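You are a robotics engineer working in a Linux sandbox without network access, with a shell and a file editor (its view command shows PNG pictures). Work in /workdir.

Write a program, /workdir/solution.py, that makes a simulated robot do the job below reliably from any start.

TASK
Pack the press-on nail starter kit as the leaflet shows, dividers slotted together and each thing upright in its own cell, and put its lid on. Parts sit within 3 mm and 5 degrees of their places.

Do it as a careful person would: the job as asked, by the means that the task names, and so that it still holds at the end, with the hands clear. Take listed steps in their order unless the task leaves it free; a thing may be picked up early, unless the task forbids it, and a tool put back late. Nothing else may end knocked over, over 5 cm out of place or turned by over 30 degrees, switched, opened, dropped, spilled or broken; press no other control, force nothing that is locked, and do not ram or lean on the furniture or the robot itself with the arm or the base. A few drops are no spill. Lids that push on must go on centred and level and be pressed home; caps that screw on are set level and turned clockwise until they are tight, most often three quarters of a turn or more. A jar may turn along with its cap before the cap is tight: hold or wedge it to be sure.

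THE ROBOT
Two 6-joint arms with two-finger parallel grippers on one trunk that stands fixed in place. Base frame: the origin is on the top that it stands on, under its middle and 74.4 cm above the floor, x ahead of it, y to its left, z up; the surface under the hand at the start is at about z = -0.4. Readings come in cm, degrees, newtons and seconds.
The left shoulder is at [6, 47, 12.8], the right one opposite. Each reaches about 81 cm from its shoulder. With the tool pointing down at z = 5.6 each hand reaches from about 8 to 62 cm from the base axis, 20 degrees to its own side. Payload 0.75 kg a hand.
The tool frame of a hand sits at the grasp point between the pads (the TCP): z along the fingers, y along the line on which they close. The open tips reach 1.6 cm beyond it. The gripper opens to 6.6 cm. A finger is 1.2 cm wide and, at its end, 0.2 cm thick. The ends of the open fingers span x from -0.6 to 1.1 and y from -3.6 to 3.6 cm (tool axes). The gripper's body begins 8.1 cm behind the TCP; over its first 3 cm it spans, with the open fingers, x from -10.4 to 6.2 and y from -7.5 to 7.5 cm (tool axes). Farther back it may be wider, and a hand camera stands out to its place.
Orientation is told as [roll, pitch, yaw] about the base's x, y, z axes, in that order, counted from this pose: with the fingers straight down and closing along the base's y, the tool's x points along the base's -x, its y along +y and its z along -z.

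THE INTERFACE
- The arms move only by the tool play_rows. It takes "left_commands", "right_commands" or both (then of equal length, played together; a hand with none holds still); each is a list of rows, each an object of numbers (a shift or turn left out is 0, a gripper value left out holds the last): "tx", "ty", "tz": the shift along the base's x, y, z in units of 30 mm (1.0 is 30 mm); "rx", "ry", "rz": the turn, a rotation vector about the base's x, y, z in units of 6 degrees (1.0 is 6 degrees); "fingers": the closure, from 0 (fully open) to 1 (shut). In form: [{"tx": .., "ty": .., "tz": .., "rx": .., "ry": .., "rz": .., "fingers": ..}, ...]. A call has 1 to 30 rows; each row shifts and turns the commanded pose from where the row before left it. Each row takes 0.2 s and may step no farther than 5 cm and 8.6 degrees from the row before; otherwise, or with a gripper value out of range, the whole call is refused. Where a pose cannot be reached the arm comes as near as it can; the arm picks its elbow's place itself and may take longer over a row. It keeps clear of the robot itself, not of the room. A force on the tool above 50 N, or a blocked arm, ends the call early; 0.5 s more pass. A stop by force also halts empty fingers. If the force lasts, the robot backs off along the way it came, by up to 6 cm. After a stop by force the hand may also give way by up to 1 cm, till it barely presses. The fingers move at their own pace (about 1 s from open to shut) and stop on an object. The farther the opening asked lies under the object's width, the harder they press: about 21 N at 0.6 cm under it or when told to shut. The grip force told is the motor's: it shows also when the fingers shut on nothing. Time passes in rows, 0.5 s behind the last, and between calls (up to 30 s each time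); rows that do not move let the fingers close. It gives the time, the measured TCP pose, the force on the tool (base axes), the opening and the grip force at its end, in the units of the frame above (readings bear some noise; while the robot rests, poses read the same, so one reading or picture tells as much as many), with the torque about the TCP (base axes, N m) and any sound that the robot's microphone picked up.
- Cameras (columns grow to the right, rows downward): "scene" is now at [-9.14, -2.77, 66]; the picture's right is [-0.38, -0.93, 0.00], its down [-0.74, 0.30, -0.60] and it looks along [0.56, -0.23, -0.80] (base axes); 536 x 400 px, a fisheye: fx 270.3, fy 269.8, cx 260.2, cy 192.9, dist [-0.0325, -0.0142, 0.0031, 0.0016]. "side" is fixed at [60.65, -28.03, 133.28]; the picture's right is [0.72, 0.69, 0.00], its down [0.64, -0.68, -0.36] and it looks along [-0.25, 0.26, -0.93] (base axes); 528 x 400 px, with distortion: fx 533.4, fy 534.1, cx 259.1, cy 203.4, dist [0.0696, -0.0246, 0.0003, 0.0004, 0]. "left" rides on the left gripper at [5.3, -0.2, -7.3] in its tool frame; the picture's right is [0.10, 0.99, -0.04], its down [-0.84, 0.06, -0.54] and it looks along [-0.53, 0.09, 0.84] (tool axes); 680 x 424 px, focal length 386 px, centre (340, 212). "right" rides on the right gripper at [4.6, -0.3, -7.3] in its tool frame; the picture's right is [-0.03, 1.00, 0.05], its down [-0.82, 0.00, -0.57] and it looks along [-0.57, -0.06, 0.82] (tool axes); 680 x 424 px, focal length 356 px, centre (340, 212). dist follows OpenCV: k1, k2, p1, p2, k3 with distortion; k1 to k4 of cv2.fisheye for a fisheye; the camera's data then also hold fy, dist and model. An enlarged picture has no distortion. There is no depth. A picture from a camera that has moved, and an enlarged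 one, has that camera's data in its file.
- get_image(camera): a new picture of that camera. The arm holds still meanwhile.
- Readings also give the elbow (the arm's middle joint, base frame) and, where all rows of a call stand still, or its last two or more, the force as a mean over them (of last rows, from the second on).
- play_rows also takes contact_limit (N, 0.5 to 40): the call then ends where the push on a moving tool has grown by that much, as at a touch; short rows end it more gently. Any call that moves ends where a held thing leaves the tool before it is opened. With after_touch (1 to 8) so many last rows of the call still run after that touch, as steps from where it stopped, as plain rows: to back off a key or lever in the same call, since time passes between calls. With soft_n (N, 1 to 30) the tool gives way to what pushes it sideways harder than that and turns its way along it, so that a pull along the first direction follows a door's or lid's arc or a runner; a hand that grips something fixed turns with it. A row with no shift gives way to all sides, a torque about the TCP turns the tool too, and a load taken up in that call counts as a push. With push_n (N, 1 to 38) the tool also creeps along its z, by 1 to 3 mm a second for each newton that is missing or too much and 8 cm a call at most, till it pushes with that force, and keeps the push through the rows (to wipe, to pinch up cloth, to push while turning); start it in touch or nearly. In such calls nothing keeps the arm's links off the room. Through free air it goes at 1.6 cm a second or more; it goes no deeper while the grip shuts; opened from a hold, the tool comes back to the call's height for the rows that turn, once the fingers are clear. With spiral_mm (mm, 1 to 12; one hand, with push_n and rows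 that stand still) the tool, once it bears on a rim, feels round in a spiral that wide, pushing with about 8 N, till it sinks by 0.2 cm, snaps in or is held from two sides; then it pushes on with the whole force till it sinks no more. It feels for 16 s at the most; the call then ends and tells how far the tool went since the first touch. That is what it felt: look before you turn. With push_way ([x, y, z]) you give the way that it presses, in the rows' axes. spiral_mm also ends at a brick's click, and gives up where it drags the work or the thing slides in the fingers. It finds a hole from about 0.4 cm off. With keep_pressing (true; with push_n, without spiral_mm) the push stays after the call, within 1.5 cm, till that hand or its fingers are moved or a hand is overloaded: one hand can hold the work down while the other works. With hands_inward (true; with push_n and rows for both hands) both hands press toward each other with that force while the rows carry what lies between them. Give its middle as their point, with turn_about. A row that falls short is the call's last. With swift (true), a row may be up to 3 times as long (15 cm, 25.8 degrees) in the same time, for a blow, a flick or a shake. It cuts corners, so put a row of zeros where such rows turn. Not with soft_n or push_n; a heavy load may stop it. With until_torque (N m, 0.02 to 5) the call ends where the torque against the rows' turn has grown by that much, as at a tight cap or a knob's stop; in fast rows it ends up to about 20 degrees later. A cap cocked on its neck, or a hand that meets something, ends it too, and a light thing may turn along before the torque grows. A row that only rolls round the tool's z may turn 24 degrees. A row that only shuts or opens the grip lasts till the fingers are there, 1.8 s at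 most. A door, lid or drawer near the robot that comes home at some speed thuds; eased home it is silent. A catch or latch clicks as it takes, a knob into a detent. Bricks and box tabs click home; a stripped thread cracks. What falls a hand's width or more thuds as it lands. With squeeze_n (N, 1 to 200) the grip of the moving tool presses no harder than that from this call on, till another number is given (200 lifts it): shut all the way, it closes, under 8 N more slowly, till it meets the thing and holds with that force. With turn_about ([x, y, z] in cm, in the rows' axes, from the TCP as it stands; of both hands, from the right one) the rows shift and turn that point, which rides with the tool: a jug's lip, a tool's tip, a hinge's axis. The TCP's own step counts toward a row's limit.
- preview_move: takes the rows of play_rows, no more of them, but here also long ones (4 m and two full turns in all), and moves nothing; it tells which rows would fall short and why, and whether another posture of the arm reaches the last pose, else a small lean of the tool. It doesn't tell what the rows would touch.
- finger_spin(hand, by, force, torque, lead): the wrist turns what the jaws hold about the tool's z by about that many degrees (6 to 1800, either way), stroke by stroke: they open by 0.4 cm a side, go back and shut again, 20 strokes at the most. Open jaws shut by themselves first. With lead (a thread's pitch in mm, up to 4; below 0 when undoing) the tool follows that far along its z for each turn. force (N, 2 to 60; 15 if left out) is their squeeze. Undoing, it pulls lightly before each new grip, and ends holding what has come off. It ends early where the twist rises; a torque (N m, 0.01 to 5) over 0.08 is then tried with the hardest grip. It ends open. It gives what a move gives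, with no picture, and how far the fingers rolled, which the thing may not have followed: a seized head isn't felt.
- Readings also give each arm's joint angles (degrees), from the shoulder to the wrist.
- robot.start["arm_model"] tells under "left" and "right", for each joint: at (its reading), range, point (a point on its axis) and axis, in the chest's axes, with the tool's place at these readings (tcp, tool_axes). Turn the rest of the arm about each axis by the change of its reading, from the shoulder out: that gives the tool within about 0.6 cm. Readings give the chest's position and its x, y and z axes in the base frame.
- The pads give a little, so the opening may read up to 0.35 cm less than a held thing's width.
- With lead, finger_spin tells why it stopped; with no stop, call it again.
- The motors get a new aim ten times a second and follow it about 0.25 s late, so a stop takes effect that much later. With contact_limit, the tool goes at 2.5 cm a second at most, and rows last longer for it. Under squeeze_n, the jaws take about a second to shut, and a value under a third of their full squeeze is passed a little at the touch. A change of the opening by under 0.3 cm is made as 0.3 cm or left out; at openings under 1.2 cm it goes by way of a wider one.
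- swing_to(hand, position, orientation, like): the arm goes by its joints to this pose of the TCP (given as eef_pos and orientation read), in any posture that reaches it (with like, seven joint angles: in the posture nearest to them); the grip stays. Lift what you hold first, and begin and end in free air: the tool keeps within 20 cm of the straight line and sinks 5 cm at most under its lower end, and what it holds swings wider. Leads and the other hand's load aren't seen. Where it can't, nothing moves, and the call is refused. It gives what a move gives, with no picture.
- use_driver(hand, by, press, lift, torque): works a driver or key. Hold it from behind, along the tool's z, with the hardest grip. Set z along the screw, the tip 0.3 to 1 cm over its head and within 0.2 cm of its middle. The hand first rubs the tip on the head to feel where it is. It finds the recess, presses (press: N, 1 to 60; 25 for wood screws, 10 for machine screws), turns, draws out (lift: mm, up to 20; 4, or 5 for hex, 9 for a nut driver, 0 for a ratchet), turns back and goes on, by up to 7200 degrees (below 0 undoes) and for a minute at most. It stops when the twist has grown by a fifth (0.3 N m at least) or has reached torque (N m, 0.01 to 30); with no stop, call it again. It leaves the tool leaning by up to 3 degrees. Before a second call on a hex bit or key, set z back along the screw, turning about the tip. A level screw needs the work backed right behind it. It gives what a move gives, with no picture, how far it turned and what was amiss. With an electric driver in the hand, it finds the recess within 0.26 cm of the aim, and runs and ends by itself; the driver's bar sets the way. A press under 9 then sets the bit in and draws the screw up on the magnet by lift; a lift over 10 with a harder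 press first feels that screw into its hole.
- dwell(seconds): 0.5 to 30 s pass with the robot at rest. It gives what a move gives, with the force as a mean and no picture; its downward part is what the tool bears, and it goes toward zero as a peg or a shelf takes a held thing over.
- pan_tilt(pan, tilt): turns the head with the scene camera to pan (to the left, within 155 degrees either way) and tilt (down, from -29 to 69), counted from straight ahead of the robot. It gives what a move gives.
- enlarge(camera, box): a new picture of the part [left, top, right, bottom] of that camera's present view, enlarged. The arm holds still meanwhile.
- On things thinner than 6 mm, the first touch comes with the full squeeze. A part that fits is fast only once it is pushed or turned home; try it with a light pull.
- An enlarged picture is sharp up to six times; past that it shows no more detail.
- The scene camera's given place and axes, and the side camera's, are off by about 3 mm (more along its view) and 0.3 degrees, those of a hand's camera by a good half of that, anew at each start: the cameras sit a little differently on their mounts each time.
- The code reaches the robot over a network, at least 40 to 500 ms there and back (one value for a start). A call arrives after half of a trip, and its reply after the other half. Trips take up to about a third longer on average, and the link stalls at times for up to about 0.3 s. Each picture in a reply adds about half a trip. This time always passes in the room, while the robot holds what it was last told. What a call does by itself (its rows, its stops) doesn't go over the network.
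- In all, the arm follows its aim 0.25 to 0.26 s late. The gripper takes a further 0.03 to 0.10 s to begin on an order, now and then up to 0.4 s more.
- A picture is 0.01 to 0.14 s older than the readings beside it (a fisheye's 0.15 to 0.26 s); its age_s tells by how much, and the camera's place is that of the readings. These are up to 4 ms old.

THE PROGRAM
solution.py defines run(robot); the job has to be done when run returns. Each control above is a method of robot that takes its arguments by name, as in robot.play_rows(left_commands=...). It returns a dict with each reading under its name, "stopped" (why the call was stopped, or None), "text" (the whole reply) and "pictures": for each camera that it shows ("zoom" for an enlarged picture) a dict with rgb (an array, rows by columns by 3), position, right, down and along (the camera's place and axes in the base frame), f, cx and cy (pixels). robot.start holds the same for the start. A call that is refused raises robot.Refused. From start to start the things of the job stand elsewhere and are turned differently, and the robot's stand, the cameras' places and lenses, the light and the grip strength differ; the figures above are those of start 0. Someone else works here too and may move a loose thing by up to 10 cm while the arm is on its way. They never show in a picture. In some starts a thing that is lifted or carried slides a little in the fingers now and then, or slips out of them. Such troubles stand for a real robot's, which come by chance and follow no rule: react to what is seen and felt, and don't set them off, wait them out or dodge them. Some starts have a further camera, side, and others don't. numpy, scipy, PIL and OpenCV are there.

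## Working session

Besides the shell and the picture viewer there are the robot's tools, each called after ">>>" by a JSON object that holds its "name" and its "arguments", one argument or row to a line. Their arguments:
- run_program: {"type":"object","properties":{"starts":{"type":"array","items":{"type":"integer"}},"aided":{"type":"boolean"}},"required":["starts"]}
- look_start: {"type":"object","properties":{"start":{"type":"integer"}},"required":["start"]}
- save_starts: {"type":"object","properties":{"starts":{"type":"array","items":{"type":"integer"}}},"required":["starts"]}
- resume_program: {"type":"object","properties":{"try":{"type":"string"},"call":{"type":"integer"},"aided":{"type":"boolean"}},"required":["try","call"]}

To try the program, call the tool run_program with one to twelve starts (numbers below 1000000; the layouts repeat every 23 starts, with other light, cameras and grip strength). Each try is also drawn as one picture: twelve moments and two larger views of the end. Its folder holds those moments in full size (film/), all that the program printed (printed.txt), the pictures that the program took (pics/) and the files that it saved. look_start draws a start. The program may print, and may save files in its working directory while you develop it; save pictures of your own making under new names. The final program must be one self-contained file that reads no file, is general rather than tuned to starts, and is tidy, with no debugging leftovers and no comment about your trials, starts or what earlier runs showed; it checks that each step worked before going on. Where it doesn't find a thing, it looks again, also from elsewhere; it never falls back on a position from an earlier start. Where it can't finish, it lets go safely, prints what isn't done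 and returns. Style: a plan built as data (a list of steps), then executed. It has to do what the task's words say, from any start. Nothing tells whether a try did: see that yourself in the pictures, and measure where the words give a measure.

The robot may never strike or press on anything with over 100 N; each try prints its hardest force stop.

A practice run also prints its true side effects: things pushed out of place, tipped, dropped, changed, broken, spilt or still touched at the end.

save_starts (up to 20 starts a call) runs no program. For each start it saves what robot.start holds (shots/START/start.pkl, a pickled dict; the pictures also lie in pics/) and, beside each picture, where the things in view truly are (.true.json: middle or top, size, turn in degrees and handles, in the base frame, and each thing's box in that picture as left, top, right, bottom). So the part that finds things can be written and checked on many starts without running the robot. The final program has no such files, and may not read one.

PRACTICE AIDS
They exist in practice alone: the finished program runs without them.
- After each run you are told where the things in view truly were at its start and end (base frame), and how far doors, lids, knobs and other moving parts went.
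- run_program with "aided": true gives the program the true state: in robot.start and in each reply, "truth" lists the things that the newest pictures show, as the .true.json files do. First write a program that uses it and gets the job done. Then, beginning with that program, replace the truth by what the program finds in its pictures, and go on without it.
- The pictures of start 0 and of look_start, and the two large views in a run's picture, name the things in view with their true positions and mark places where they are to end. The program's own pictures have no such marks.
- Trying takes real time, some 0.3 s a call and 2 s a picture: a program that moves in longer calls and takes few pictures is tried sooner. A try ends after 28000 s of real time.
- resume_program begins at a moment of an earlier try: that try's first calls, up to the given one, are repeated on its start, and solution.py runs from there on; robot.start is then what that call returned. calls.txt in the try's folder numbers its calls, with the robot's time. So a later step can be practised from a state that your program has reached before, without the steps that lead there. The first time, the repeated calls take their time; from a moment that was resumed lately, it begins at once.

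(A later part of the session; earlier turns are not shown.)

```bash
cd /workdir && cat src/30_vision.py
```

```text
# ---------------------------------------------------------------- edge fitting

# From log RGB to (brightness, red against green, yellow against blue). Differences
# of these do not depend on a camera's exposure or colour cast.
TONE = np.array([[0.3, 0.3, 0.3], [0.71, -0.71, 0.0], [0.41, 0.41, -0.82]], np.float32)
SIDE_SHADE = 0.68
# The change of tone for each cm of depth inside the box, once its dividers are in.
BOX_SHADE = (-0.1, 0.01, 0.008)
PIXEL_NOISE = 1.5
MAP_CORNER, MAP_SIZE, MAP_CELL = np.array([0.0, -52.0]), np.array([74.0, 104.0]), 0.5


def tone(rgb):
    return np.log(np.asarray(rgb, np.float32) + 12) @ TONE.T


def tones_of(material, glare=0.0, hue=0.0):
    """The tones of a material's top and side, washed out by some glare and turned in hue."""
    rgb = np.outer((1, SIDE_SHADE), COLOURS[material]) * (1 + glare / 2) + 20 * glare
    return apply(twist([0, 0, 0, hue, 0, 0]), tone(np.minimum(rgb, 245))).astype(np.float32)


class View(Body):
    """A pinhole picture together with the frame of its camera."""

    def __init__(self, picture):
        pose = at(*picture["position"])
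        axes = np.array([picture["right"], picture["down"], picture["along"]]).T
        pose[:3, :3] = Rotation.from_matrix(axes).as_matrix()
        super().__init__(pose)
        self.f, self.centre = picture["f"], np.array([picture["cx"], picture["cy"]]) - 0.5
        self.rgb = cv2.GaussianBlur(picture["rgb"].astype(np.float32), (0, 0), 0.7)
        self.size = np.array(self.rgb.shape[1::-1])
        self.clear = np.ones(self.rgb.shape[:2], np.float32)

    def project(self, points):
        local = apply(inverse(self.world()), points)
        return local[..., :2] / np.maximum(local[..., 2:], 0.2) * self.f + self.centre

    def rays(self, pixels):
        flat = (pixels - self.centre) / self.f
        return unit(np.concatenate([flat, np.ones_like(flat[..., :1])], -1)) @ self.world()[:3, :3].T

    def on_plane(self, pixels, z):
        eye, rays = self.world()[:3, 3], self.rays(pixels)
        return eye + rays * (z - eye[2]) / np.minimum(rays[..., 2:], -0.05)

    def hide(self, points, margin):
        """Marks what lies behind the hull of these points as not to be used."""
        hull = cv2.convexHull(np.clip(self.project(points), -2e4, 2e4).astype(np.int32))
        cv2.fillConvexPoly(self.clear, hull, 0)
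        cv2.polylines(self.clear, [hull], True, 0, 2 * int(margin) + 1)


def lookup(image, pixels):
    """Bilinear samples of an image at an array of pixels; 0 outside it."""
    flat = pixels.reshape(-1, 2).astype(np.float32)
    grid = np.resize(flat, (len(flat) // 1000 + 1, 1000, 2))
    values = cv2.remap(image, grid, None, cv2.INTER_LINEAR)
    return values.reshape(-1, *image.shape[2:])[:len(flat)].reshape(*pixels.shape[:-1], *image.shape[2:])


Edges = namedtuple("Edges", "body local along step")


def edge_points(view, body, spacing):
    """Evenly spread points on the outlines and sharp creases of a body's solids."""
    eye = apply(inverse(body.world()), view.world()[:3, 3])
    shape = body.seen_from(eye)
    a, b = shape.points[shape.ends[:, 0]], shape.points[shape.ends[:, 1]]
    facing = (np.einsum("efk,ek->ef", shape.normals, eye - a) > 0).sum(1)
    sharp = (shape.normals[:, 0] * shape.normals[:, 1]).sum(1) < 0.45
    length = norm(b - a) * ((facing == 1) | ((facing == 2) & sharp))
    length *= norm(np.cross(unit(b - a), unit(eye - a)))
    total = np.cumsum(length)
    gap = spacing * norm(eye - shape.middle) / view.f
    marks = np.arange(gap / 2, total[-1], gap)
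    edge = np.searchsorted(total, marks)
    share = ((total[edge] - marks) / length[edge])[:, None]
    return b[edge] + (a - b)[edge] * share, unit(b - a)[edge]


def across(view, points, along):
    """Pixels of points on edges, and the edges' normals in the picture."""
    pixels = view.project(points)
    tangent = unit(view.project(points + 0.01 * along) - pixels)
    return pixels, tangent[:, ::-1] * [1, -1]


def agreement(seen, step):
    """0 to 1: how well a seen step of tone matches the expected one, whose brightness is a bit uncertain."""
    light = np.clip(seen[..., 0], step[..., 0] - 0.08, step[..., 0] + 0.08)
    size, wanted = norm(seen), np.sqrt(light ** 2 + step[..., 1] ** 2 + step[..., 2] ** 2)
    along = seen[..., 0] * light + seen[..., 1] * step[..., 1] + seen[..., 2] * step[..., 2]
    return (np.maximum(along, 0) / (wanted + 1e-6)) ** 2 / (size ** 2 + (0.03 + 0.2 * wanted) ** 2)


class Scene:
    """What stands on the table, and the tones in which each material shows on top and at the side."""

    def __init__(self):
        self.bodies = []
        self.table = -0.5
        self.tones = {material: tones_of(material) for material in COLOURS}
        self.ground = None

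    def ground_tone(self, points):
        cells = np.clip((points[:, :2] - MAP_CORNER) / MAP_CELL, 0, np.array(self.ground.shape[1::-1]) - 1)
        return lookup(self.ground, cells)

    def render(self, view, pixels, bodies):
        """Distance and expected tone at these pixels."""
        eye, rays = view.world()[:3, 3], view.rays(pixels)
        depth = np.full(len(rays), np.inf)
        tones = self.ground_tone(view.on_plane(pixels, self.table))
        for body in bodies:
            near = np.flatnonzero(norm(np.cross(rays, body.middle() - eye)) < body.shape.radius)
            if len(near):
                pose = body.world()
                origin = apply(inverse(pose), eye)
                reach, solid, normal = body.seen_from(origin).cast(origin, rays[near] @ pose[:3, :3])
                hit = reach < depth[near]
                top, side = np.stack([self.tones[m] for m in body.shape.materials], 1)[:, solid[hit]]
                side[:, 0] += body.lit
                level = np.maximum(normal[hit] @ pose[2, :3], 0)[:, None]
                depth[near[hit]], tones[near[hit]] = reach[hit], side + (top - side) * level
        for box in {body for body in self.bodies + bodies if body.name == "box"}:
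            x, y, z = apply(inverse(box.world()), eye + rays * np.minimum(depth, 200)[:, None]).T / box.scale
            inside = (abs(x) < 9.3) & (abs(y) < 4.7) & (0 < z) & (z < RIM)
            tones += np.outer((RIM - z) * inside, BOX_SHADE) * min(0.2 + 0.16 * len(self.load(box)), 1)
        return depth, tones

    def edges(self, view, body, spacing=5.0):
        """The body's edge points that show in a view, with the step of tone across each."""
        local, along = edge_points(view, body, spacing)
        pose = body.world()
        points = apply(pose, local)
        pixels, normal = across(view, points, along @ pose[:3, :3].T)
        keep = np.flatnonzero(lookup(view.clear, pixels) > 0.99)
        sides = np.vstack([pixels[keep] - 1.3 * normal[keep], pixels[keep] + 1.3 * normal[keep]])
        bodies = self.bodies + [body] * (body not in self.bodies)
        depth, tones = self.render(view, sides, bodies)
        beyond = depth.reshape(2, -1) - norm(points[keep] - view.world()[:3, 3])
        step = tones[len(keep):] - tones[:len(keep)]
        shows = (np.abs(beyond).min(0) < 0.5) & (beyond.min(0) > -0.8) & (norm(step) > 0.1)
        keep = keep[shows]
        return Edges(body, local[keep], along[keep], step[shows])

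    def load(self, body):
        """The body and all that rides on it."""
        return [body] + [other for other in self.bodies if other is not body and other.rides_on(body)]

    def others(self, body):
        return [other for other in self.bodies if not other.rides_on(body)]

    def bulk(self, body):
        """The body and those of its load that are about as large."""
        return [other for other in self.load(body) if other.shape.radius > 0.9 * body.shape.radius]

    def all_edges(self, view, body, spacing):
        """The edges of a body's bulk, in the body's frame."""
        columns = []
        for other in self.bulk(body):
            edges, pose = self.edges(view, other, spacing), inverse(body.world()) @ other.world()
            columns.append((apply(pose, edges.local), edges.along @ pose[:3, :3].T, edges.step))
        return Edges(body, *map(np.vstack, zip(*columns)))


def placed(view, edges):
    pose = edges.body.world()
    points = apply(pose, edges.local)
    return (points, *across(view, points, edges.along @ pose[:3, :3].T))


def match(view, edges, reach):
    """For each edge point: the best pixel within reach along its normal, the normal, a score."""
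    _, pixels, normal = placed(view, edges)
    offsets = np.arange(-int(reach) - 3, int(reach) + 4)
    line = pixels[:, None] + normal[:, None] * offsets[:, None]
    aside = (normal[:, ::-1] * [1.5, -1.5])[:, None]
    rgb = (lookup(view.rgb, line - aside) + lookup(view.rgb, line) + lookup(view.rgb, line + aside)) / 3
    clear = np.minimum(lookup(view.clear, line - aside), lookup(view.clear, line + aside)) > 0.99
    tones = tone(rgb)
    change = rgb[:, 2:] - rgb[:, :-2]
    slope = norm(change - 0.5 * change.mean(2, keepdims=True))
    left, mid, right = slope[:, :-2], slope[:, 1:-1], slope[:, 2:]
    score = agreement(tones[:, 4:] - tones[:, :-4], edges.step[:, None])
    score *= (mid >= left) & (mid > right) & clear[:, 4:] & clear[:, :-4]
    place = offsets[2:-2] + np.clip(0.5 * (right - left) / np.maximum(2 * mid - left - right, 1e-6), -1, 1)
    best = np.arange(len(pixels)), (score * np.exp(-(place / (reach + 0.5)) ** 2)).argmax(1)
    return pixels + normal * place[best][:, None], normal, score[best]


def support(view, edges, within=1.5):
    """0 to 1 for each edge point: how clearly the picture shows it where it is expected."""
    if not len(edges.local):
        return np.zeros(0)
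    found, _, score = match(view, edges, within)
    return score * (norm(found - placed(view, edges)[1]) < within)


def clarity(scene, views, bodies, few=5):
    """The mean support of these bodies' edges in these views; middling if only a few points are in sight."""
    supports = [support(view, scene.edges(view, body), 2) for view in views for body in bodies]
    return np.mean(np.hstack([0.4] * few + supports))


def spread(body, shift, height, tilt, yaw):
    """A covariance in the body's own axes, from spreads that are told in the room's."""
    axes = block_diag(*[body.world()[:3, :3]] * 2)
    return axes.T @ np.diag(np.maximum([shift, shift, height, tilt, tilt, yaw], 1e-4) ** 2) @ axes


def fit(scene, sights, free, reaches=(8, 5, 3, 2), priors=None):
    """Moves the free bodies until the models' edges lie on those in the pictures.

    sights lists (view, body) pairs; free gives for each body the covariance of its pose about
    its prior, along and about its own axes. Returns the covariances after the fit.
    """
    priors = {body: body.pose for body in free} | (priors or {})
    normal_matrix = stiffness = np.linalg.inv(block_diag(*free.values()))
    for turn, reach in enumerate(reaches):
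        if turn % 2 == 0:
            seen = [(view, scene.edges(view, body)) for view, body in sights]
        matches = [(view, edges, *match(view, edges, reach)) for view, edges in seen if len(edges.local)]
        for width in (0.7 * reach, 0.5 * reach, 0.35 * reach):
            normal_matrix = stiffness.copy()
            pull = stiffness @ np.concatenate([untwist(inverse(body.pose) @ priors[body]) for body in free])
            for view, edges, found, normal, score in matches:
                points, pixels, _ = placed(view, edges)
                camera = view.world()
                inward = -((pixels - view.centre) * normal).sum(1, keepdims=True)
                gradient = np.hstack([view.f * normal, inward]) @ camera[:3, :3].T
                gradient /= ((points - camera[:3, 3]) @ camera[:3, 2])[:, None]
                columns = []
                for body in free:
                    sign, pose = edges.body.rides_on(body) - view.rides_on(body), body.world()
                    columns += [sign * gradient @ pose[:3, :3],
                                sign * np.cross(points - pose[:3, 3], gradient) @ pose[:3, :3]]
                jacobian = np.hstack(columns)
                miss = ((found - pixels) * normal).sum(1)
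                weight = score / (1 + (miss / width) ** 2) ** 2 / PIXEL_NOISE ** 2
                normal_matrix += jacobian.T @ (jacobian * weight[:, None])
                pull += jacobian.T @ (weight * miss)
            for body, step in zip(free, np.linalg.solve(normal_matrix, pull).reshape(-1, 6)):
                body.pose = body.pose @ twist(step)
    covariance = np.linalg.inv(normal_matrix)
    return {body: covariance[6 * k:6 * k + 6, 6 * k:6 * k + 6] for k, body in enumerate(free)}


def slopes(view, blur):
    """The change of tone to the right and downward at each pixel, scaled to a step's height."""
    tones = cv2.GaussianBlur(tone(view.rgb), (0, 0), blur)
    clear = cv2.erode(view.clear, np.ones((2 * int(blur) + 3,) * 2, np.uint8), borderValue=0)
    down, right = np.gradient(tones, axis=(0, 1))
    return np.stack([right, down], 2) * (2.8 * blur * clear)[..., None, None]


def edge_scores(slope_map, pixels, normal, step):
    """Mean agreement of edge points with a picture, for each of several sets of pixels."""
    spots = np.rint(pixels).astype(int)
    height, width = slope_map.shape[:2]
    there = slope_map[np.clip(spots[..., 1], 0, height - 1), np.clip(spots[..., 0], 0, width - 1)]
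    normal = normal.astype(np.float32)
    return agreement(there[:, :, 0] * normal[:, :1] + there[:, :, 1] * normal[:, 1:], step).mean(1)


def square_grid(reach, pitch):
    line = pitch * np.arange(-int(reach / pitch), int(reach / pitch) + 1)
    return np.stack(np.meshgrid(line, line), -1).reshape(-1, 2)


def swivel(scene, view, bodies, angle):
    """Turns a hand camera's tool, by up to an angle, to where the bodies' edges agree best."""
    slope_map = slopes(view, 2.5)
    seen = [scene.edges(view, body, 12) for body in bodies]
    _, pixels, normal = (np.vstack(column) for column in zip(*[placed(view, edges) for edges in seen]))
    step = np.vstack([edges.step for edges in seen])
    shifts = square_grid(angle * view.f, 4)
    best = (0, np.zeros(3))
    for roll in np.unique(square_grid(angle, 1.5 * DEG)) if len(step) else []:
        spin = at(yaw=roll)[:2, :2]
        rolled = (pixels - view.centre) @ spin.T + view.centre
        scores = edge_scores(slope_map, rolled + shifts[:, None], normal @ spin.T, step)
        if scores.max() > best[0]:
            right, down = shifts[scores.argmax()] / view.f
            best = (scores.max(), [0.9 * down, -0.9 * right, -roll])
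    view.parent.pose = view.world() @ twist([0, 0, 0, *best[1]]) @ inverse(view.pose)
```

```bash
cd /workdir && cat src/35_survey.py src/37_hunt.py
```

```text
# ---------------------------------------------------------------- finding things

# The least presence at which a part counts as found, and that at which one view is enough.
PRESENT, SURE = 0.17, 0.27
# The plates and turrets of the arms, and the foot and post of the head camera.
STANDS = Shape([block((-18, 17), (s * 35.5, s * 58), (-0.5, 0.5)) for s in SIDES]
               + [block((-2, 14), (s * 39, s * 55), (0, 16)) for s in SIDES]
               + [block((-5, 5), (-5, 5), (-0.5, 2)), prism([(-3, 0), (3, 0), (-5, 50), (-10, 50)], (-3, 3), None)])


class Head:
    """The head camera. It stays still, so all its pictures share one frame and one colour balance."""

    def __init__(self, robot, pan, tilt):
        self.robot = robot
        robot.pan_tilt(pan=pan, tilt=tilt)
        self.lens = robot.get_image(camera="scene")["pictures"]["scene"]
        self.reference = None

    def enlarged(self, points):
        lens = self.lens
        local = (np.asarray(points) - lens["position"]) @ np.array([lens["right"], lens["down"], lens["along"]]).T
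        matrix = np.array([[lens["f"], 0, lens["cx"]], [0, lens["fy"], lens["cy"]], [0, 0, 1]])
        pixels = cv2.fisheye.distortPoints((local[:, :2] / local[:, 2:])[None], matrix, np.array(lens["dist"]))[0]
        size = np.array(lens["rgb"].shape[1::-1])
        half = np.clip(np.ptp(pixels, axis=0).max() / 2 + 4, 32, size.min() / 2)
        middle = np.clip((pixels.min(0) + pixels.max(0)) / 2, half, size - half)
        box = [int(edge) for edge in np.r_[middle - half, middle + half]]
        return self.robot.enlarge(camera="scene", box=box)["pictures"]["zoom"]

    def zoom(self, points):
        """A view that shows these points as large as it can."""
        return self.balanced(View(self.enlarged(points)))

    def balanced(self, view):
        """The view, with the exposure and colour balance of the last panorama."""
        pixels = square_grid(250, 10) + view.size / 2
        there = self.reference.project(view.on_plane(pixels, 0))
        known = lookup(self.reference.clear, there) > 0.99
        if known.any():
            view.rgb *= np.median((lookup(self.reference.rgb, there) / (lookup(view.rgb, pixels) + 0.1))[known], 0)
        return view

    def panorama(self):
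        """One sharp view of the whole work area, balanced so that the leaflet's paper is white."""
        tiles = [block((2, 72), (-46, 46), (0, 26))[0]]
        tiles += [block(x, y, (0, 4))[0] for x in ((6, 37), (35, 76)) for y in ((-44, -15), (-16, 15), (14, 44))]
        view = stitch([self.enlarged(tile) for tile in tiles])
        (left, top), (right, bottom) = np.maximum(view.project([(58, 20, 26), (48, -25, 6)]), 0).astype(int)
        rgb = view.rgb[top:bottom, left:right].reshape(-1, 3)
        view.rgb *= COLOURS["paper"] / np.median(rgb[rgb.sum(1) >= np.percentile(rgb.sum(1), 70)], 0)
        self.reference = copy.deepcopy(view)
        for solid in STANDS.solids:
            view.hide(solid, 2)
        return view


def stitch(pictures, f=800):
    """Joins enlarged pictures into one; the first must cover the others."""
    canvas = {**pictures[0], "f": f, "cx": 0.5, "cy": 0.5}
    corners = View(canvas).project([(2, -47, 0), (2, 47, 0), (72, 0, 28)])
    origin, size = corners.min(0), np.ptp(corners, axis=0).astype(int)
    layers = []
    for picture in pictures:
        ratio, rgb = f / picture["f"], picture["rgb"].astype(np.float32)
        warp = np.c_[np.eye(2) * ratio, -origin - ratio * (np.array([picture["cx"], picture["cy"]]) - 0.5)]
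        layers.append((cv2.warpAffine(rgb, warp, size, borderMode=cv2.BORDER_REPLICATE),
                       cv2.warpAffine(np.ones(rgb.shape[:2]), warp, size) > 0.99))
    whole = layers[0][0].copy()
    for rgb, covered in layers[1:]:
        whole[covered] = rgb[covered] * np.median((layers[0][0][covered] + 1) / (rgb[covered] + 1), 0)
    return View({**canvas, "rgb": whole, "cx": 0.5 - origin[0], "cy": 0.5 - origin[1]})


def likeness(seen, wanted):
    """0 to 1: how alike two tones are. Hue counts most, then saturation, then brightness."""
    saturation, hue = norm(wanted[..., 1:]), unit(wanted[..., 1:])
    miss = seen - wanted
    paler = (miss[..., 1:] * hue).sum(-1) / (0.05 + 0.28 * saturation)
    off_hue = (miss[..., 1] * hue[..., 1] - miss[..., 2] * hue[..., 0]) / (0.05 + 0.12 * saturation)
    return np.exp(-0.5 * ((miss[..., 0] / 0.35) ** 2 + paler ** 2 + off_hue ** 2))


def map_pixels(view, z, cell=MAP_CELL):
    """Where the cells of a level map at height z are in a view. Rows run along y, columns along x."""
    x, y = (np.arange(low, low + size, cell) for low, size in zip(MAP_CORNER, MAP_SIZE))
    return view.project(np.stack(np.meshgrid(x, y, [z]), -1)[:, :, 0])


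def uncovered(view, bodies, margin=1):
    """The view's clear pixels that none of the bodies covers."""
    other = copy.copy(view)
    other.clear = view.clear.copy()
    for body in bodies:
        other.hide(body.points(), margin)
    return other.clear


def map_ground(scene, view):
    """Notes the tone of the table and trays, as the background of the things on them."""
    pixels = np.clip(map_pixels(view, scene.table), 0, view.size - 1)
    rgb = np.clip(lookup(view.rgb, pixels), 0, 255).astype(np.uint8)
    covered = lookup(uncovered(view, scene.bodies, 4), pixels) < 0.99
    scene.ground = tone(cv2.medianBlur(cv2.inpaint(rgb, covered.astype(np.uint8), 3, cv2.INPAINT_NS), 13))


def shown_pixels(scene, view, body):
    """Sample pixels where a view should show a body with its load, their expected tones, and the share not hidden."""
    corners = view.project(np.vstack([other.points() for other in scene.load(body)]))
    pixels = corners.min(0) + (square_grid(0.5, 0.03) + 0.5) * np.ptp(corners, axis=0)
    own, tones = scene.render(view, pixels, scene.load(body))
    shown = (own < scene.render(view, pixels, scene.others(body))[0]) & (lookup(view.clear, pixels) > 0.99)
    return pixels[shown], tones[shown], shown.sum() / max(np.isfinite(own).sum(), 1)


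def learn_tones(scene, view, body):
    """Notes how the body's materials look in today's light."""
    pixels, expected, _ = shown_pixels(scene, view, body)
    pose = body.world()
    _, solid, normal = body.shape.cast(apply(inverse(pose), view.world()[:3, 3]), view.rays(pixels) @ pose[:3, :3])
    seen, materials = tone(lookup(view.rgb, pixels)), np.array(body.shape.materials)[solid]
    for material, face in itertools.product(set(materials), (0, 1)):
        chosen = (materials == material) & ((normal @ pose[2, :3] < 0.5) == face)
        if chosen.sum() >= 12:
            scene.tones[material][face] += 0.7 * np.median((seen - expected)[chosen], 0)


def presence(scene, view, body):
    """0 to 1: how well a head view shows the body where it is thought to be, in outline and colour."""
    pixels, tones, _ = shown_pixels(scene, view, body)
    edges = scene.all_edges(view, body, 3)
    if len(pixels) < 5 or len(edges.local) < 10:
        return 0.0
    weight, normal = support(view, edges), placed(view, edges)[2]
    both_ways = np.linalg.det(normal.T * weight @ normal) / np.linalg.det(normal.T @ normal + np.eye(2))
    return np.sqrt(abs(both_ways) * likeness(tone(lookup(view.rgb, pixels)), tones).mean())


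def ground_level(scene, view, body):
    """The height of what a body stands on: the table, or a tray, which is paler."""
    points = body.points()[:, :2].astype(np.float32)
    middle, size, angle = cv2.minAreaRect(points)
    corners = cv2.boxPoints((middle, np.add(size, 1.2), angle))
    ring = np.linspace(corners, np.roll(corners, 1, 0), 15).reshape(-1, 2)
    pixels = view.project(np.c_[ring, np.full(len(ring), scene.table + TRAY / 2)])
    pixels = pixels[lookup(uncovered(view, scene.bodies + [body]), pixels) > 0.99]
    wood = np.median(scene.ground[44:164, 10:26].reshape(-1, 3), 0)[1:]
    on_tray = len(pixels) and np.mean(tone(lookup(view.rgb, pixels))[:, 1:] @ wood < 0.65 * wood @ wood) > 0.35
    return scene.table + TRAY * body.scale * bool(on_tray)


def patch_score(chart, cell, half, yaw):
    """How much a rectangle of these half sizes stands out at each place of a map."""
    grid = square_grid(norm(half) + 2.5, cell)
    side = round(len(grid) ** 0.5)
    ahead, aside = (np.abs(grid @ at(yaw=yaw)[:2, :2]) - half).T.reshape(2, side, side)
    inside = (ahead <= 0) & (aside <= 0)
    around = ((ahead > 0) & (ahead < 2.5) & (aside <= 0)) | ((ahead <= 0) & (aside > 0.2) & (aside < 0.5))
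    return cv2.filter2D(chart, -1, (inside - 0.6 * around) / inside.sum(), borderType=cv2.BORDER_CONSTANT)


def pattern_score(scene, view, chart, cell, z, part, pose):
    """How much each place of a map of tones at height z looks like the part does in this pose."""
    part.pose = pose
    grid = square_grid(1.3 * part.shape.radius, cell) + pose[:2, 3]
    side = round(len(grid) ** 0.5)
    depth, wanted = scene.render(view, view.project(np.c_[grid, np.full(len(grid), z)]), scene.load(part))
    weight = (np.isfinite(depth) / np.isfinite(depth).sum()).reshape(side, side)
    wanted_mean = weight.ravel() @ wanted
    wanted = cv2.GaussianBlur((wanted - wanted_mean).reshape(side, side, 3) * (weight > 0)[..., None], (0, 0), 0.7)
    wanted -= np.tensordot(weight, wanted)
    mean = cv2.filter2D(chart, -1, weight)
    variance = cv2.filter2D(norm(chart) ** 2, -1, weight) - norm(mean) ** 2
    shared = sum(cv2.filter2D(chart[..., k], -1, weight * wanted[..., k]) for k in range(3))
    return 2 * shared / (variance + np.sum(weight * norm(wanted) ** 2)) * likeness(mean, wanted_mean) ** 0.15


def nearness(places, near):
    return np.interp(norm(places - near), (16, 26, 50), (1, 0.5, 0.3)) if near is not None else 1


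def guesses(scene, view, part, yaws, near=None):
    """Likely poses of a standing part, best first: by its pattern, colour or thin bright top."""
    size, faint = part.shape.high - part.shape.low, part.kind is SHORT_DIVIDER and part.lit > -0.5
    half, tones = np.maximum(size[:2] / 2, 0.14 if faint else 0.5), tone(view.rgb)
    free = uncovered(view, scene.others(part))
    if len(set(part.shape.materials) - {"rib"}) > 1:
        cell, z = part.shape.radius / 18, scene.table + 0.7 * size[2]
        pixels = map_pixels(view, z, cell)
        chart = lookup(cv2.GaussianBlur(tones, (0, 0), 6 * cell), pixels)
        poses = [at(40, 0, scene.table, yaw) for yaw in yaws]
        scores = (pattern_score(scene, view, chart, cell, z, part, pose) * lookup(free, pixels) for pose in poses)
    else:
        top, side = scene.tones[part.shape.materials[0]]
        marks = likeness(tones, np.average([top, side + (part.lit, 0, 0)], 0, (size[1], size[2] / 2)))
        cell, foot = min(half[1], 0.25), scene.table + TRAY
        chart = np.mean([lookup(marks * free, map_pixels(view, foot + share * size[2], cell))
                         for share in (0.25, 0.5, 0.75)], 0, np.float32)
        if faint:
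            ridge = cv2.morphologyEx(np.log(view.rgb.min(2) + 12), cv2.MORPH_TOPHAT, np.ones((7, 7)))
            chart *= np.minimum(lookup(ridge * free, map_pixels(view, foot + size[2], cell)) / 0.12, 1)
        scores = (patch_score(chart, cell, half, yaw) for yaw in yaws)
    best = best_yaw = 0
    for yaw, score in zip(yaws, scores):
        best, best_yaw = np.maximum(best, score), np.where(score > best, yaw, best_yaw)
    best *= nearness(MAP_CORNER + cell * np.dstack(np.indices(best.shape)[::-1]), near)
    for _ in range(10):
        row, column = np.unravel_index(best.argmax(), best.shape)
        yaw = float(best_yaw[row, column])
        yield at(*(MAP_CORNER + cell * np.array([column, row])), scene.table + TRAY / 2, yaw)
        cv2.ellipse(best, ((float(column), float(row)), 2.4 * half / cell, yaw / DEG), 0, -1)


def fit_level(scene, view, part, shift, height, yaw, reaches=(8, 5, 3, 2)):
    """Fits a part that stays level, with its load, to one view."""
    free = {part: spread(part, shift, height, 0, yaw)}
    fit(scene, [(view, body) for body in scene.bulk(part)], free, reaches)


def settle(scene, view, part, reach, turns):
    """Brings a part from a rough place to where its edges agree best with a head view."""
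    start, middle = part.world(), part.middle()
    pixels_per_cm = view.f / norm(middle - view.world()[:3, 3])
    pitch = max(reach * pixels_per_cm / 8, 1)
    slope_map, shifts = slopes(view, 0.6 * pitch), square_grid(reach * pixels_per_cm, pitch)
    best = (0, start)
    for yaw in turns:
        part.place(at(*middle, yaw) @ at(*-middle) @ start)
        edges = scene.all_edges(view, part, 3 + part.shape.radius)
        if len(edges.local) > 5:
            _, pixels, normal = placed(view, edges)
            scores = edge_scores(slope_map, pixels + shifts[:, None], normal, edges.step)
            if scores.max() > best[0]:
                there = view.on_plane(view.project(middle) + shifts[scores.argmax()], middle[2])
                best = (scores.max(), at(*there - middle) @ part.world())
    part.place(best[1])
    fit_level(scene, view, part, 2, 0.04 * part.shape.radius, 0.2, np.linspace(2 * pitch + 1, 2, 4))


def set_height(view, part, level):
    """Slides a part along the line of sight until it rests at this level."""
    eye = view.world()[:3, 3]
    ratio = (eye[2] - level) / (eye[2] - part.foot())
    part.pose = at(*(ratio - 1) * (np.r_[part.middle()[:2], part.foot()] - eye)) @ part.pose


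def set_down(scene, view, part):
    """Puts a part that a head view shows on the table or tray under it."""
    set_height(view, part, scene.table if part.name == "box" else ground_level(scene, view, part))
    fit_level(scene, view, part, 1, 0, 0.1, (3, 2))


def find(scene, view, part, refuted=()):
    """Looks for a standing part all over a head view. Leaves it at the best place and returns its presence.

    A thin part is easily mistaken for a rim, so places in full sight and near its last one are preferred.
    """
    thin, turns = part.shape.high[1] < 0.5, part.kind.turns
    step, reach = (3 if thin else 10) * DEG, (0.3 if thin else 1.2) + 0.1 * part.shape.radius
    yaws = np.arange(-np.pi, 2 * np.pi / turns - np.pi, step) if turns else [0]
    trials = step * np.arange(-5, 5, 0.5) if turns == 4 else step * np.arange(-1.5, 2, 0.5)
    best, near = (0.0, 0.0, part.pose, 0.0), part.middle()[:2] if thin else None
    for part.lit in (0.0, 0.2, -0.3, -0.65) if thin else (0.0,):
        for guess in guesses(scene, view, part, yaws, near):
            for shift in (0, -1.6, 1.6) if turns == 2 else (0,):
                part.pose = guess @ at(shift * reach)
                settle(scene, view, part, reach, trials if turns else [0])
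                rank = shown = presence(scene, view, part) * (clearance(part.middle()[None], refuted, 1.0) == 1.0)
                if thin:
                    rank *= nearness(part.middle()[:2], near) * shown_pixels(scene, view, part)[2]
                best = max(best, (rank, shown, part.pose, part.lit), key=FIRST)
            if best[0] > 0.5:
                break
        if best[0] > 0.45:
            break
    _, shown, part.pose, part.lit = best
    return shown


def find_leaflet(scene, view, leaflet):
    leaflet.pose = next(guesses(scene, view, leaflet, np.arange(-135, -44, 5) * DEG))
    settle(scene, view, leaflet, 6, np.arange(-10, 11, 2.5) * DEG)
    fit(scene, [(view, leaflet)], {leaflet: spread(leaflet, 4, 3, 0.5 * DEG, 0.1)}, (12, 8, 6, 4, 3, 2))
    return support(view, scene.edges(view, leaflet), 2.5).mean()


def size_up(scene, view, part):
    """Gives a part the size at which, looking the same, it stands on the table."""
    fit_level(scene, view, part, 3, 3, 0.1, (5, 3, 2, 2))
    eye = view.world()[:3, 3]
    ratio = (eye[2] - scene.table) / (eye[2] - part.pose[2, 3])
    part.pose = at(*(ratio - 1) * (part.pose[:3, 3] - eye)) @ part.pose
    part.resize(part.scale * ratio)


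class Sightings:
    """What several views tell about a part that may lie anywhere, in any pose."""

    STRIDE = 3
    # The change of tone of a thing inside the box.
    BOXED = np.array([-0.35, 0.12, 0.08])

    def __init__(self, scene, part, panorama, earlier):
        self.scene, self.part, self.charts = scene, part, {}
        self.random = np.random.default_rng(0)
        faces = np.vstack([scene.tones[material] for material in sorted(set(part.shape.materials))])
        self.tones = faces if len(faces) > 2 else np.vstack([faces, faces + self.BOXED])
        seen = tone(panorama.rgb)
        unchanged = np.clip(1.5 - norm(seen - tone(earlier.rgb)) / 0.07, 0, 1) * earlier.clear
        self.commonness = [min(0.08 + 10 * likeness(seen[::9, ::9], face).mean(), 0.5) for face in self.tones]
        self.add(panorama, unchanged)

    def add(self, view, unchanged=None):
        """Charts where a view shows the part's colours, unless known things or an earlier view explain them."""
        for solid in STANDS.solids:
            view.hide(solid, 8)
        pixels = np.stack(np.meshgrid(*[np.arange(0.0, size, self.STRIDE) for size in view.size]), -1)
        depth, expected = self.scene.render(view, pixels.reshape(-1, 2), self.scene.bodies)
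        seen = tone(lookup(view.rgb, pixels))
        explained = np.max([likeness(seen, np.roll(expected.reshape(seen.shape), shift, (0, 1)))
                            for shift in square_grid(2, 2)], 0)
        own = np.stack([likeness(seen, face) for face in self.tones], -1)
        marks = np.max(own / (own + 3 * explained[..., None] + self.commonness), -1)
        marks -= 0.15 * explained + 0.25 * np.exp(-10 * own.max(-1))
        if unchanged is not None:
            marks -= (marks + 0.5) * lookup(unchanged, pixels)
        marks *= lookup(uncovered(view, [body for body in self.scene.bodies if body.name == "leaflet"]), pixels)
        self.charts[view] = np.dstack([marks, np.minimum(depth, 200).reshape(marks.shape)]).astype(np.float32)

    def likeliest(self, near, tried):
        """The place where the views best agree on the part, rather near one point and away from those tried."""
        spans = zip([*MAP_CORNER, self.scene.table + 0.5], [*MAP_SIZE, 12])
        points = np.stack(np.meshgrid(*[np.arange(low, low + size, 0.7) for low, size in spans]), -1)
        votes = 0
        for view, chart in self.charts.items():
            marks, depth = np.moveaxis(lookup(chart, view.project(points) / self.STRIDE), -1, 0)
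            votes += marks * (norm(points - view.world()[:3, 3]) < depth)
        blur = self.part.shape.radius / 3
        scores = ndimage.gaussian_filter(np.maximum(votes, 0) ** 3, (blur, blur, 1)) / (20 + norm(points - near))
        for place in tried:
            scores[norm(points - place) < 2] = 0
        return points.reshape(-1, 3)[scores.argmax()]

    def outlines(self, place, groups=8, members=48):
        """Poses near a place in which the part best covers its colours, by several random searches."""
        shape, random, count = self.part.shape, self.random, groups * members
        samples = random.uniform(shape.low, shape.high, (6000, 3))
        samples = 0.95 * (samples[np.abs(shape.distance(samples) + 0.15) < 0.15][:220] - shape.middle)
        windows = []
        for view, chart in self.charts.items():
            cell = shape.radius / 7 * view.f / norm(place - view.world()[:3, 3])
            pixels = view.project(place) + cell * (square_grid(16, 1)[:, None] + square_grid(0.35, 0.33))
            marks, depth = lookup(chart, pixels / self.STRIDE).T
            windows += [(view, cell, marks.mean(0), np.median(depth, 0))] * bool(marks.any())

        def cover(turns, places):
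            points = samples @ turns.transpose(0, 2, 1) + places[:, None]
            total = 20 * np.minimum(points[..., 2].min(1) - self.scene.table, 0)
            for view, cell, marks, depth in windows:
                cells = np.clip((view.project(points) - view.project(place)) / cell + 16.5, 0, 32).astype(int) @ [1, 33]
                shown = norm(points - view.world()[:3, 3]) < depth[cells] + 0.2
                covered = np.zeros((count, len(marks)), np.float32)
                covered[np.nonzero(shown)[0], cells[shown]] = 1
                total += covered @ marks
            return total

        turns, places = Rotation.random(count, random).as_matrix(), np.tile(place, (count, 1))
        scores = cover(turns, places)
        for turn, size in enumerate(np.geomspace(1, 0.1, 50)):
            new_turns = Rotation.from_rotvec(random.normal(0, 0.3 * size, places.shape)).as_matrix() @ turns
            new_places = places + random.normal(0, 0.2 * shape.radius * size, places.shape)
            new_scores = cover(new_turns, new_places)
            better = new_scores > scores
            turns[better], places[better], scores[better] = new_turns[better], new_places[better], new_scores[better]
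            if turn >= 12 and turn % 3 == 0:
                ranks = np.argsort(-scores.reshape(groups, members)) + members * np.arange(groups)[:, None]
                kept = np.repeat(ranks[:, :members // 2], 2)
                turns, places, scores = turns[kept], places[kept], scores[kept]
        return [at(*places[k]) @ block_diag(turns[k], 1) @ at(*-shape.middle)
                for k in members * np.argsort(-scores[::members])]

    def merit(self):
        """The part's presence in the views that show it best, less if other things explain what they show."""
        marks = [lookup(chart, shown_pixels(self.scene, view, self.part)[0] / self.STRIDE)[:, 0]
                 for view, chart in self.charts.items()]
        shown = np.mean(sorted(presence(self.scene, view, self.part) for view in self.charts)[-3:])
        return shown * np.clip(np.mean(np.hstack([0, *marks])) / 0.2, 0, 1)

    def pin_down(self, place, guessed):
        """Leaves the part in its best pose near a place or below a guessed pose, and returns its merit there."""
        scene, part, middle = self.scene, self.part, at(*self.part.shape.middle)
        poses = self.outlines(place)
        flips = [middle @ twist([0, 0, 0, *np.pi * axis]) @ inverse(middle) for axis in np.eye(3)]
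        poses += [pose @ flip for pose in poses[:2] for flip in flips]
        poses += [at(*(poses[0] @ middle)[:2, 3], scene.table + FLOOR, yaw_of(poses[0]))]
        poses += [at(z=-fall) @ pose for pose in guessed for fall in np.arange(0, pose[2, 3] - scene.table + 1, 1.0)]
        found = []
        for part.pose in poses:
            for reaches in ((12, 8), (6, 4, 3, 2)):
                fit(scene, [(view, part) for view in self.charts], {part: spread(part, 0.4, 0.4, 0.15, 0.15)}, reaches)
            merit, detail = self.merit(), sum(support(view, scene.edges(view, part)).sum() for view in self.charts)
            found.append((merit * detail ** 0.35 * (1 + 0.05 * part.pose[2, 2]), merit, part.pose))
        _, merit, part.pose = max(found, key=FIRST)
        if part.name == "buffer block" and part.pose[2, 2] < 0:
            part.pose = part.pose @ flips[0]
        if not part.tumbled() or not part.kind.turns:
            x, y = part.pose[:2, 0 if part.kind.turns else 2]
            lean = twist([0, 0, 0, 0, part.tilt() * part.tumbled(), 0])
            part.pose = at(*part.middle(), np.arctan2(y, x)) @ lean @ inverse(middle)
        return merit
```

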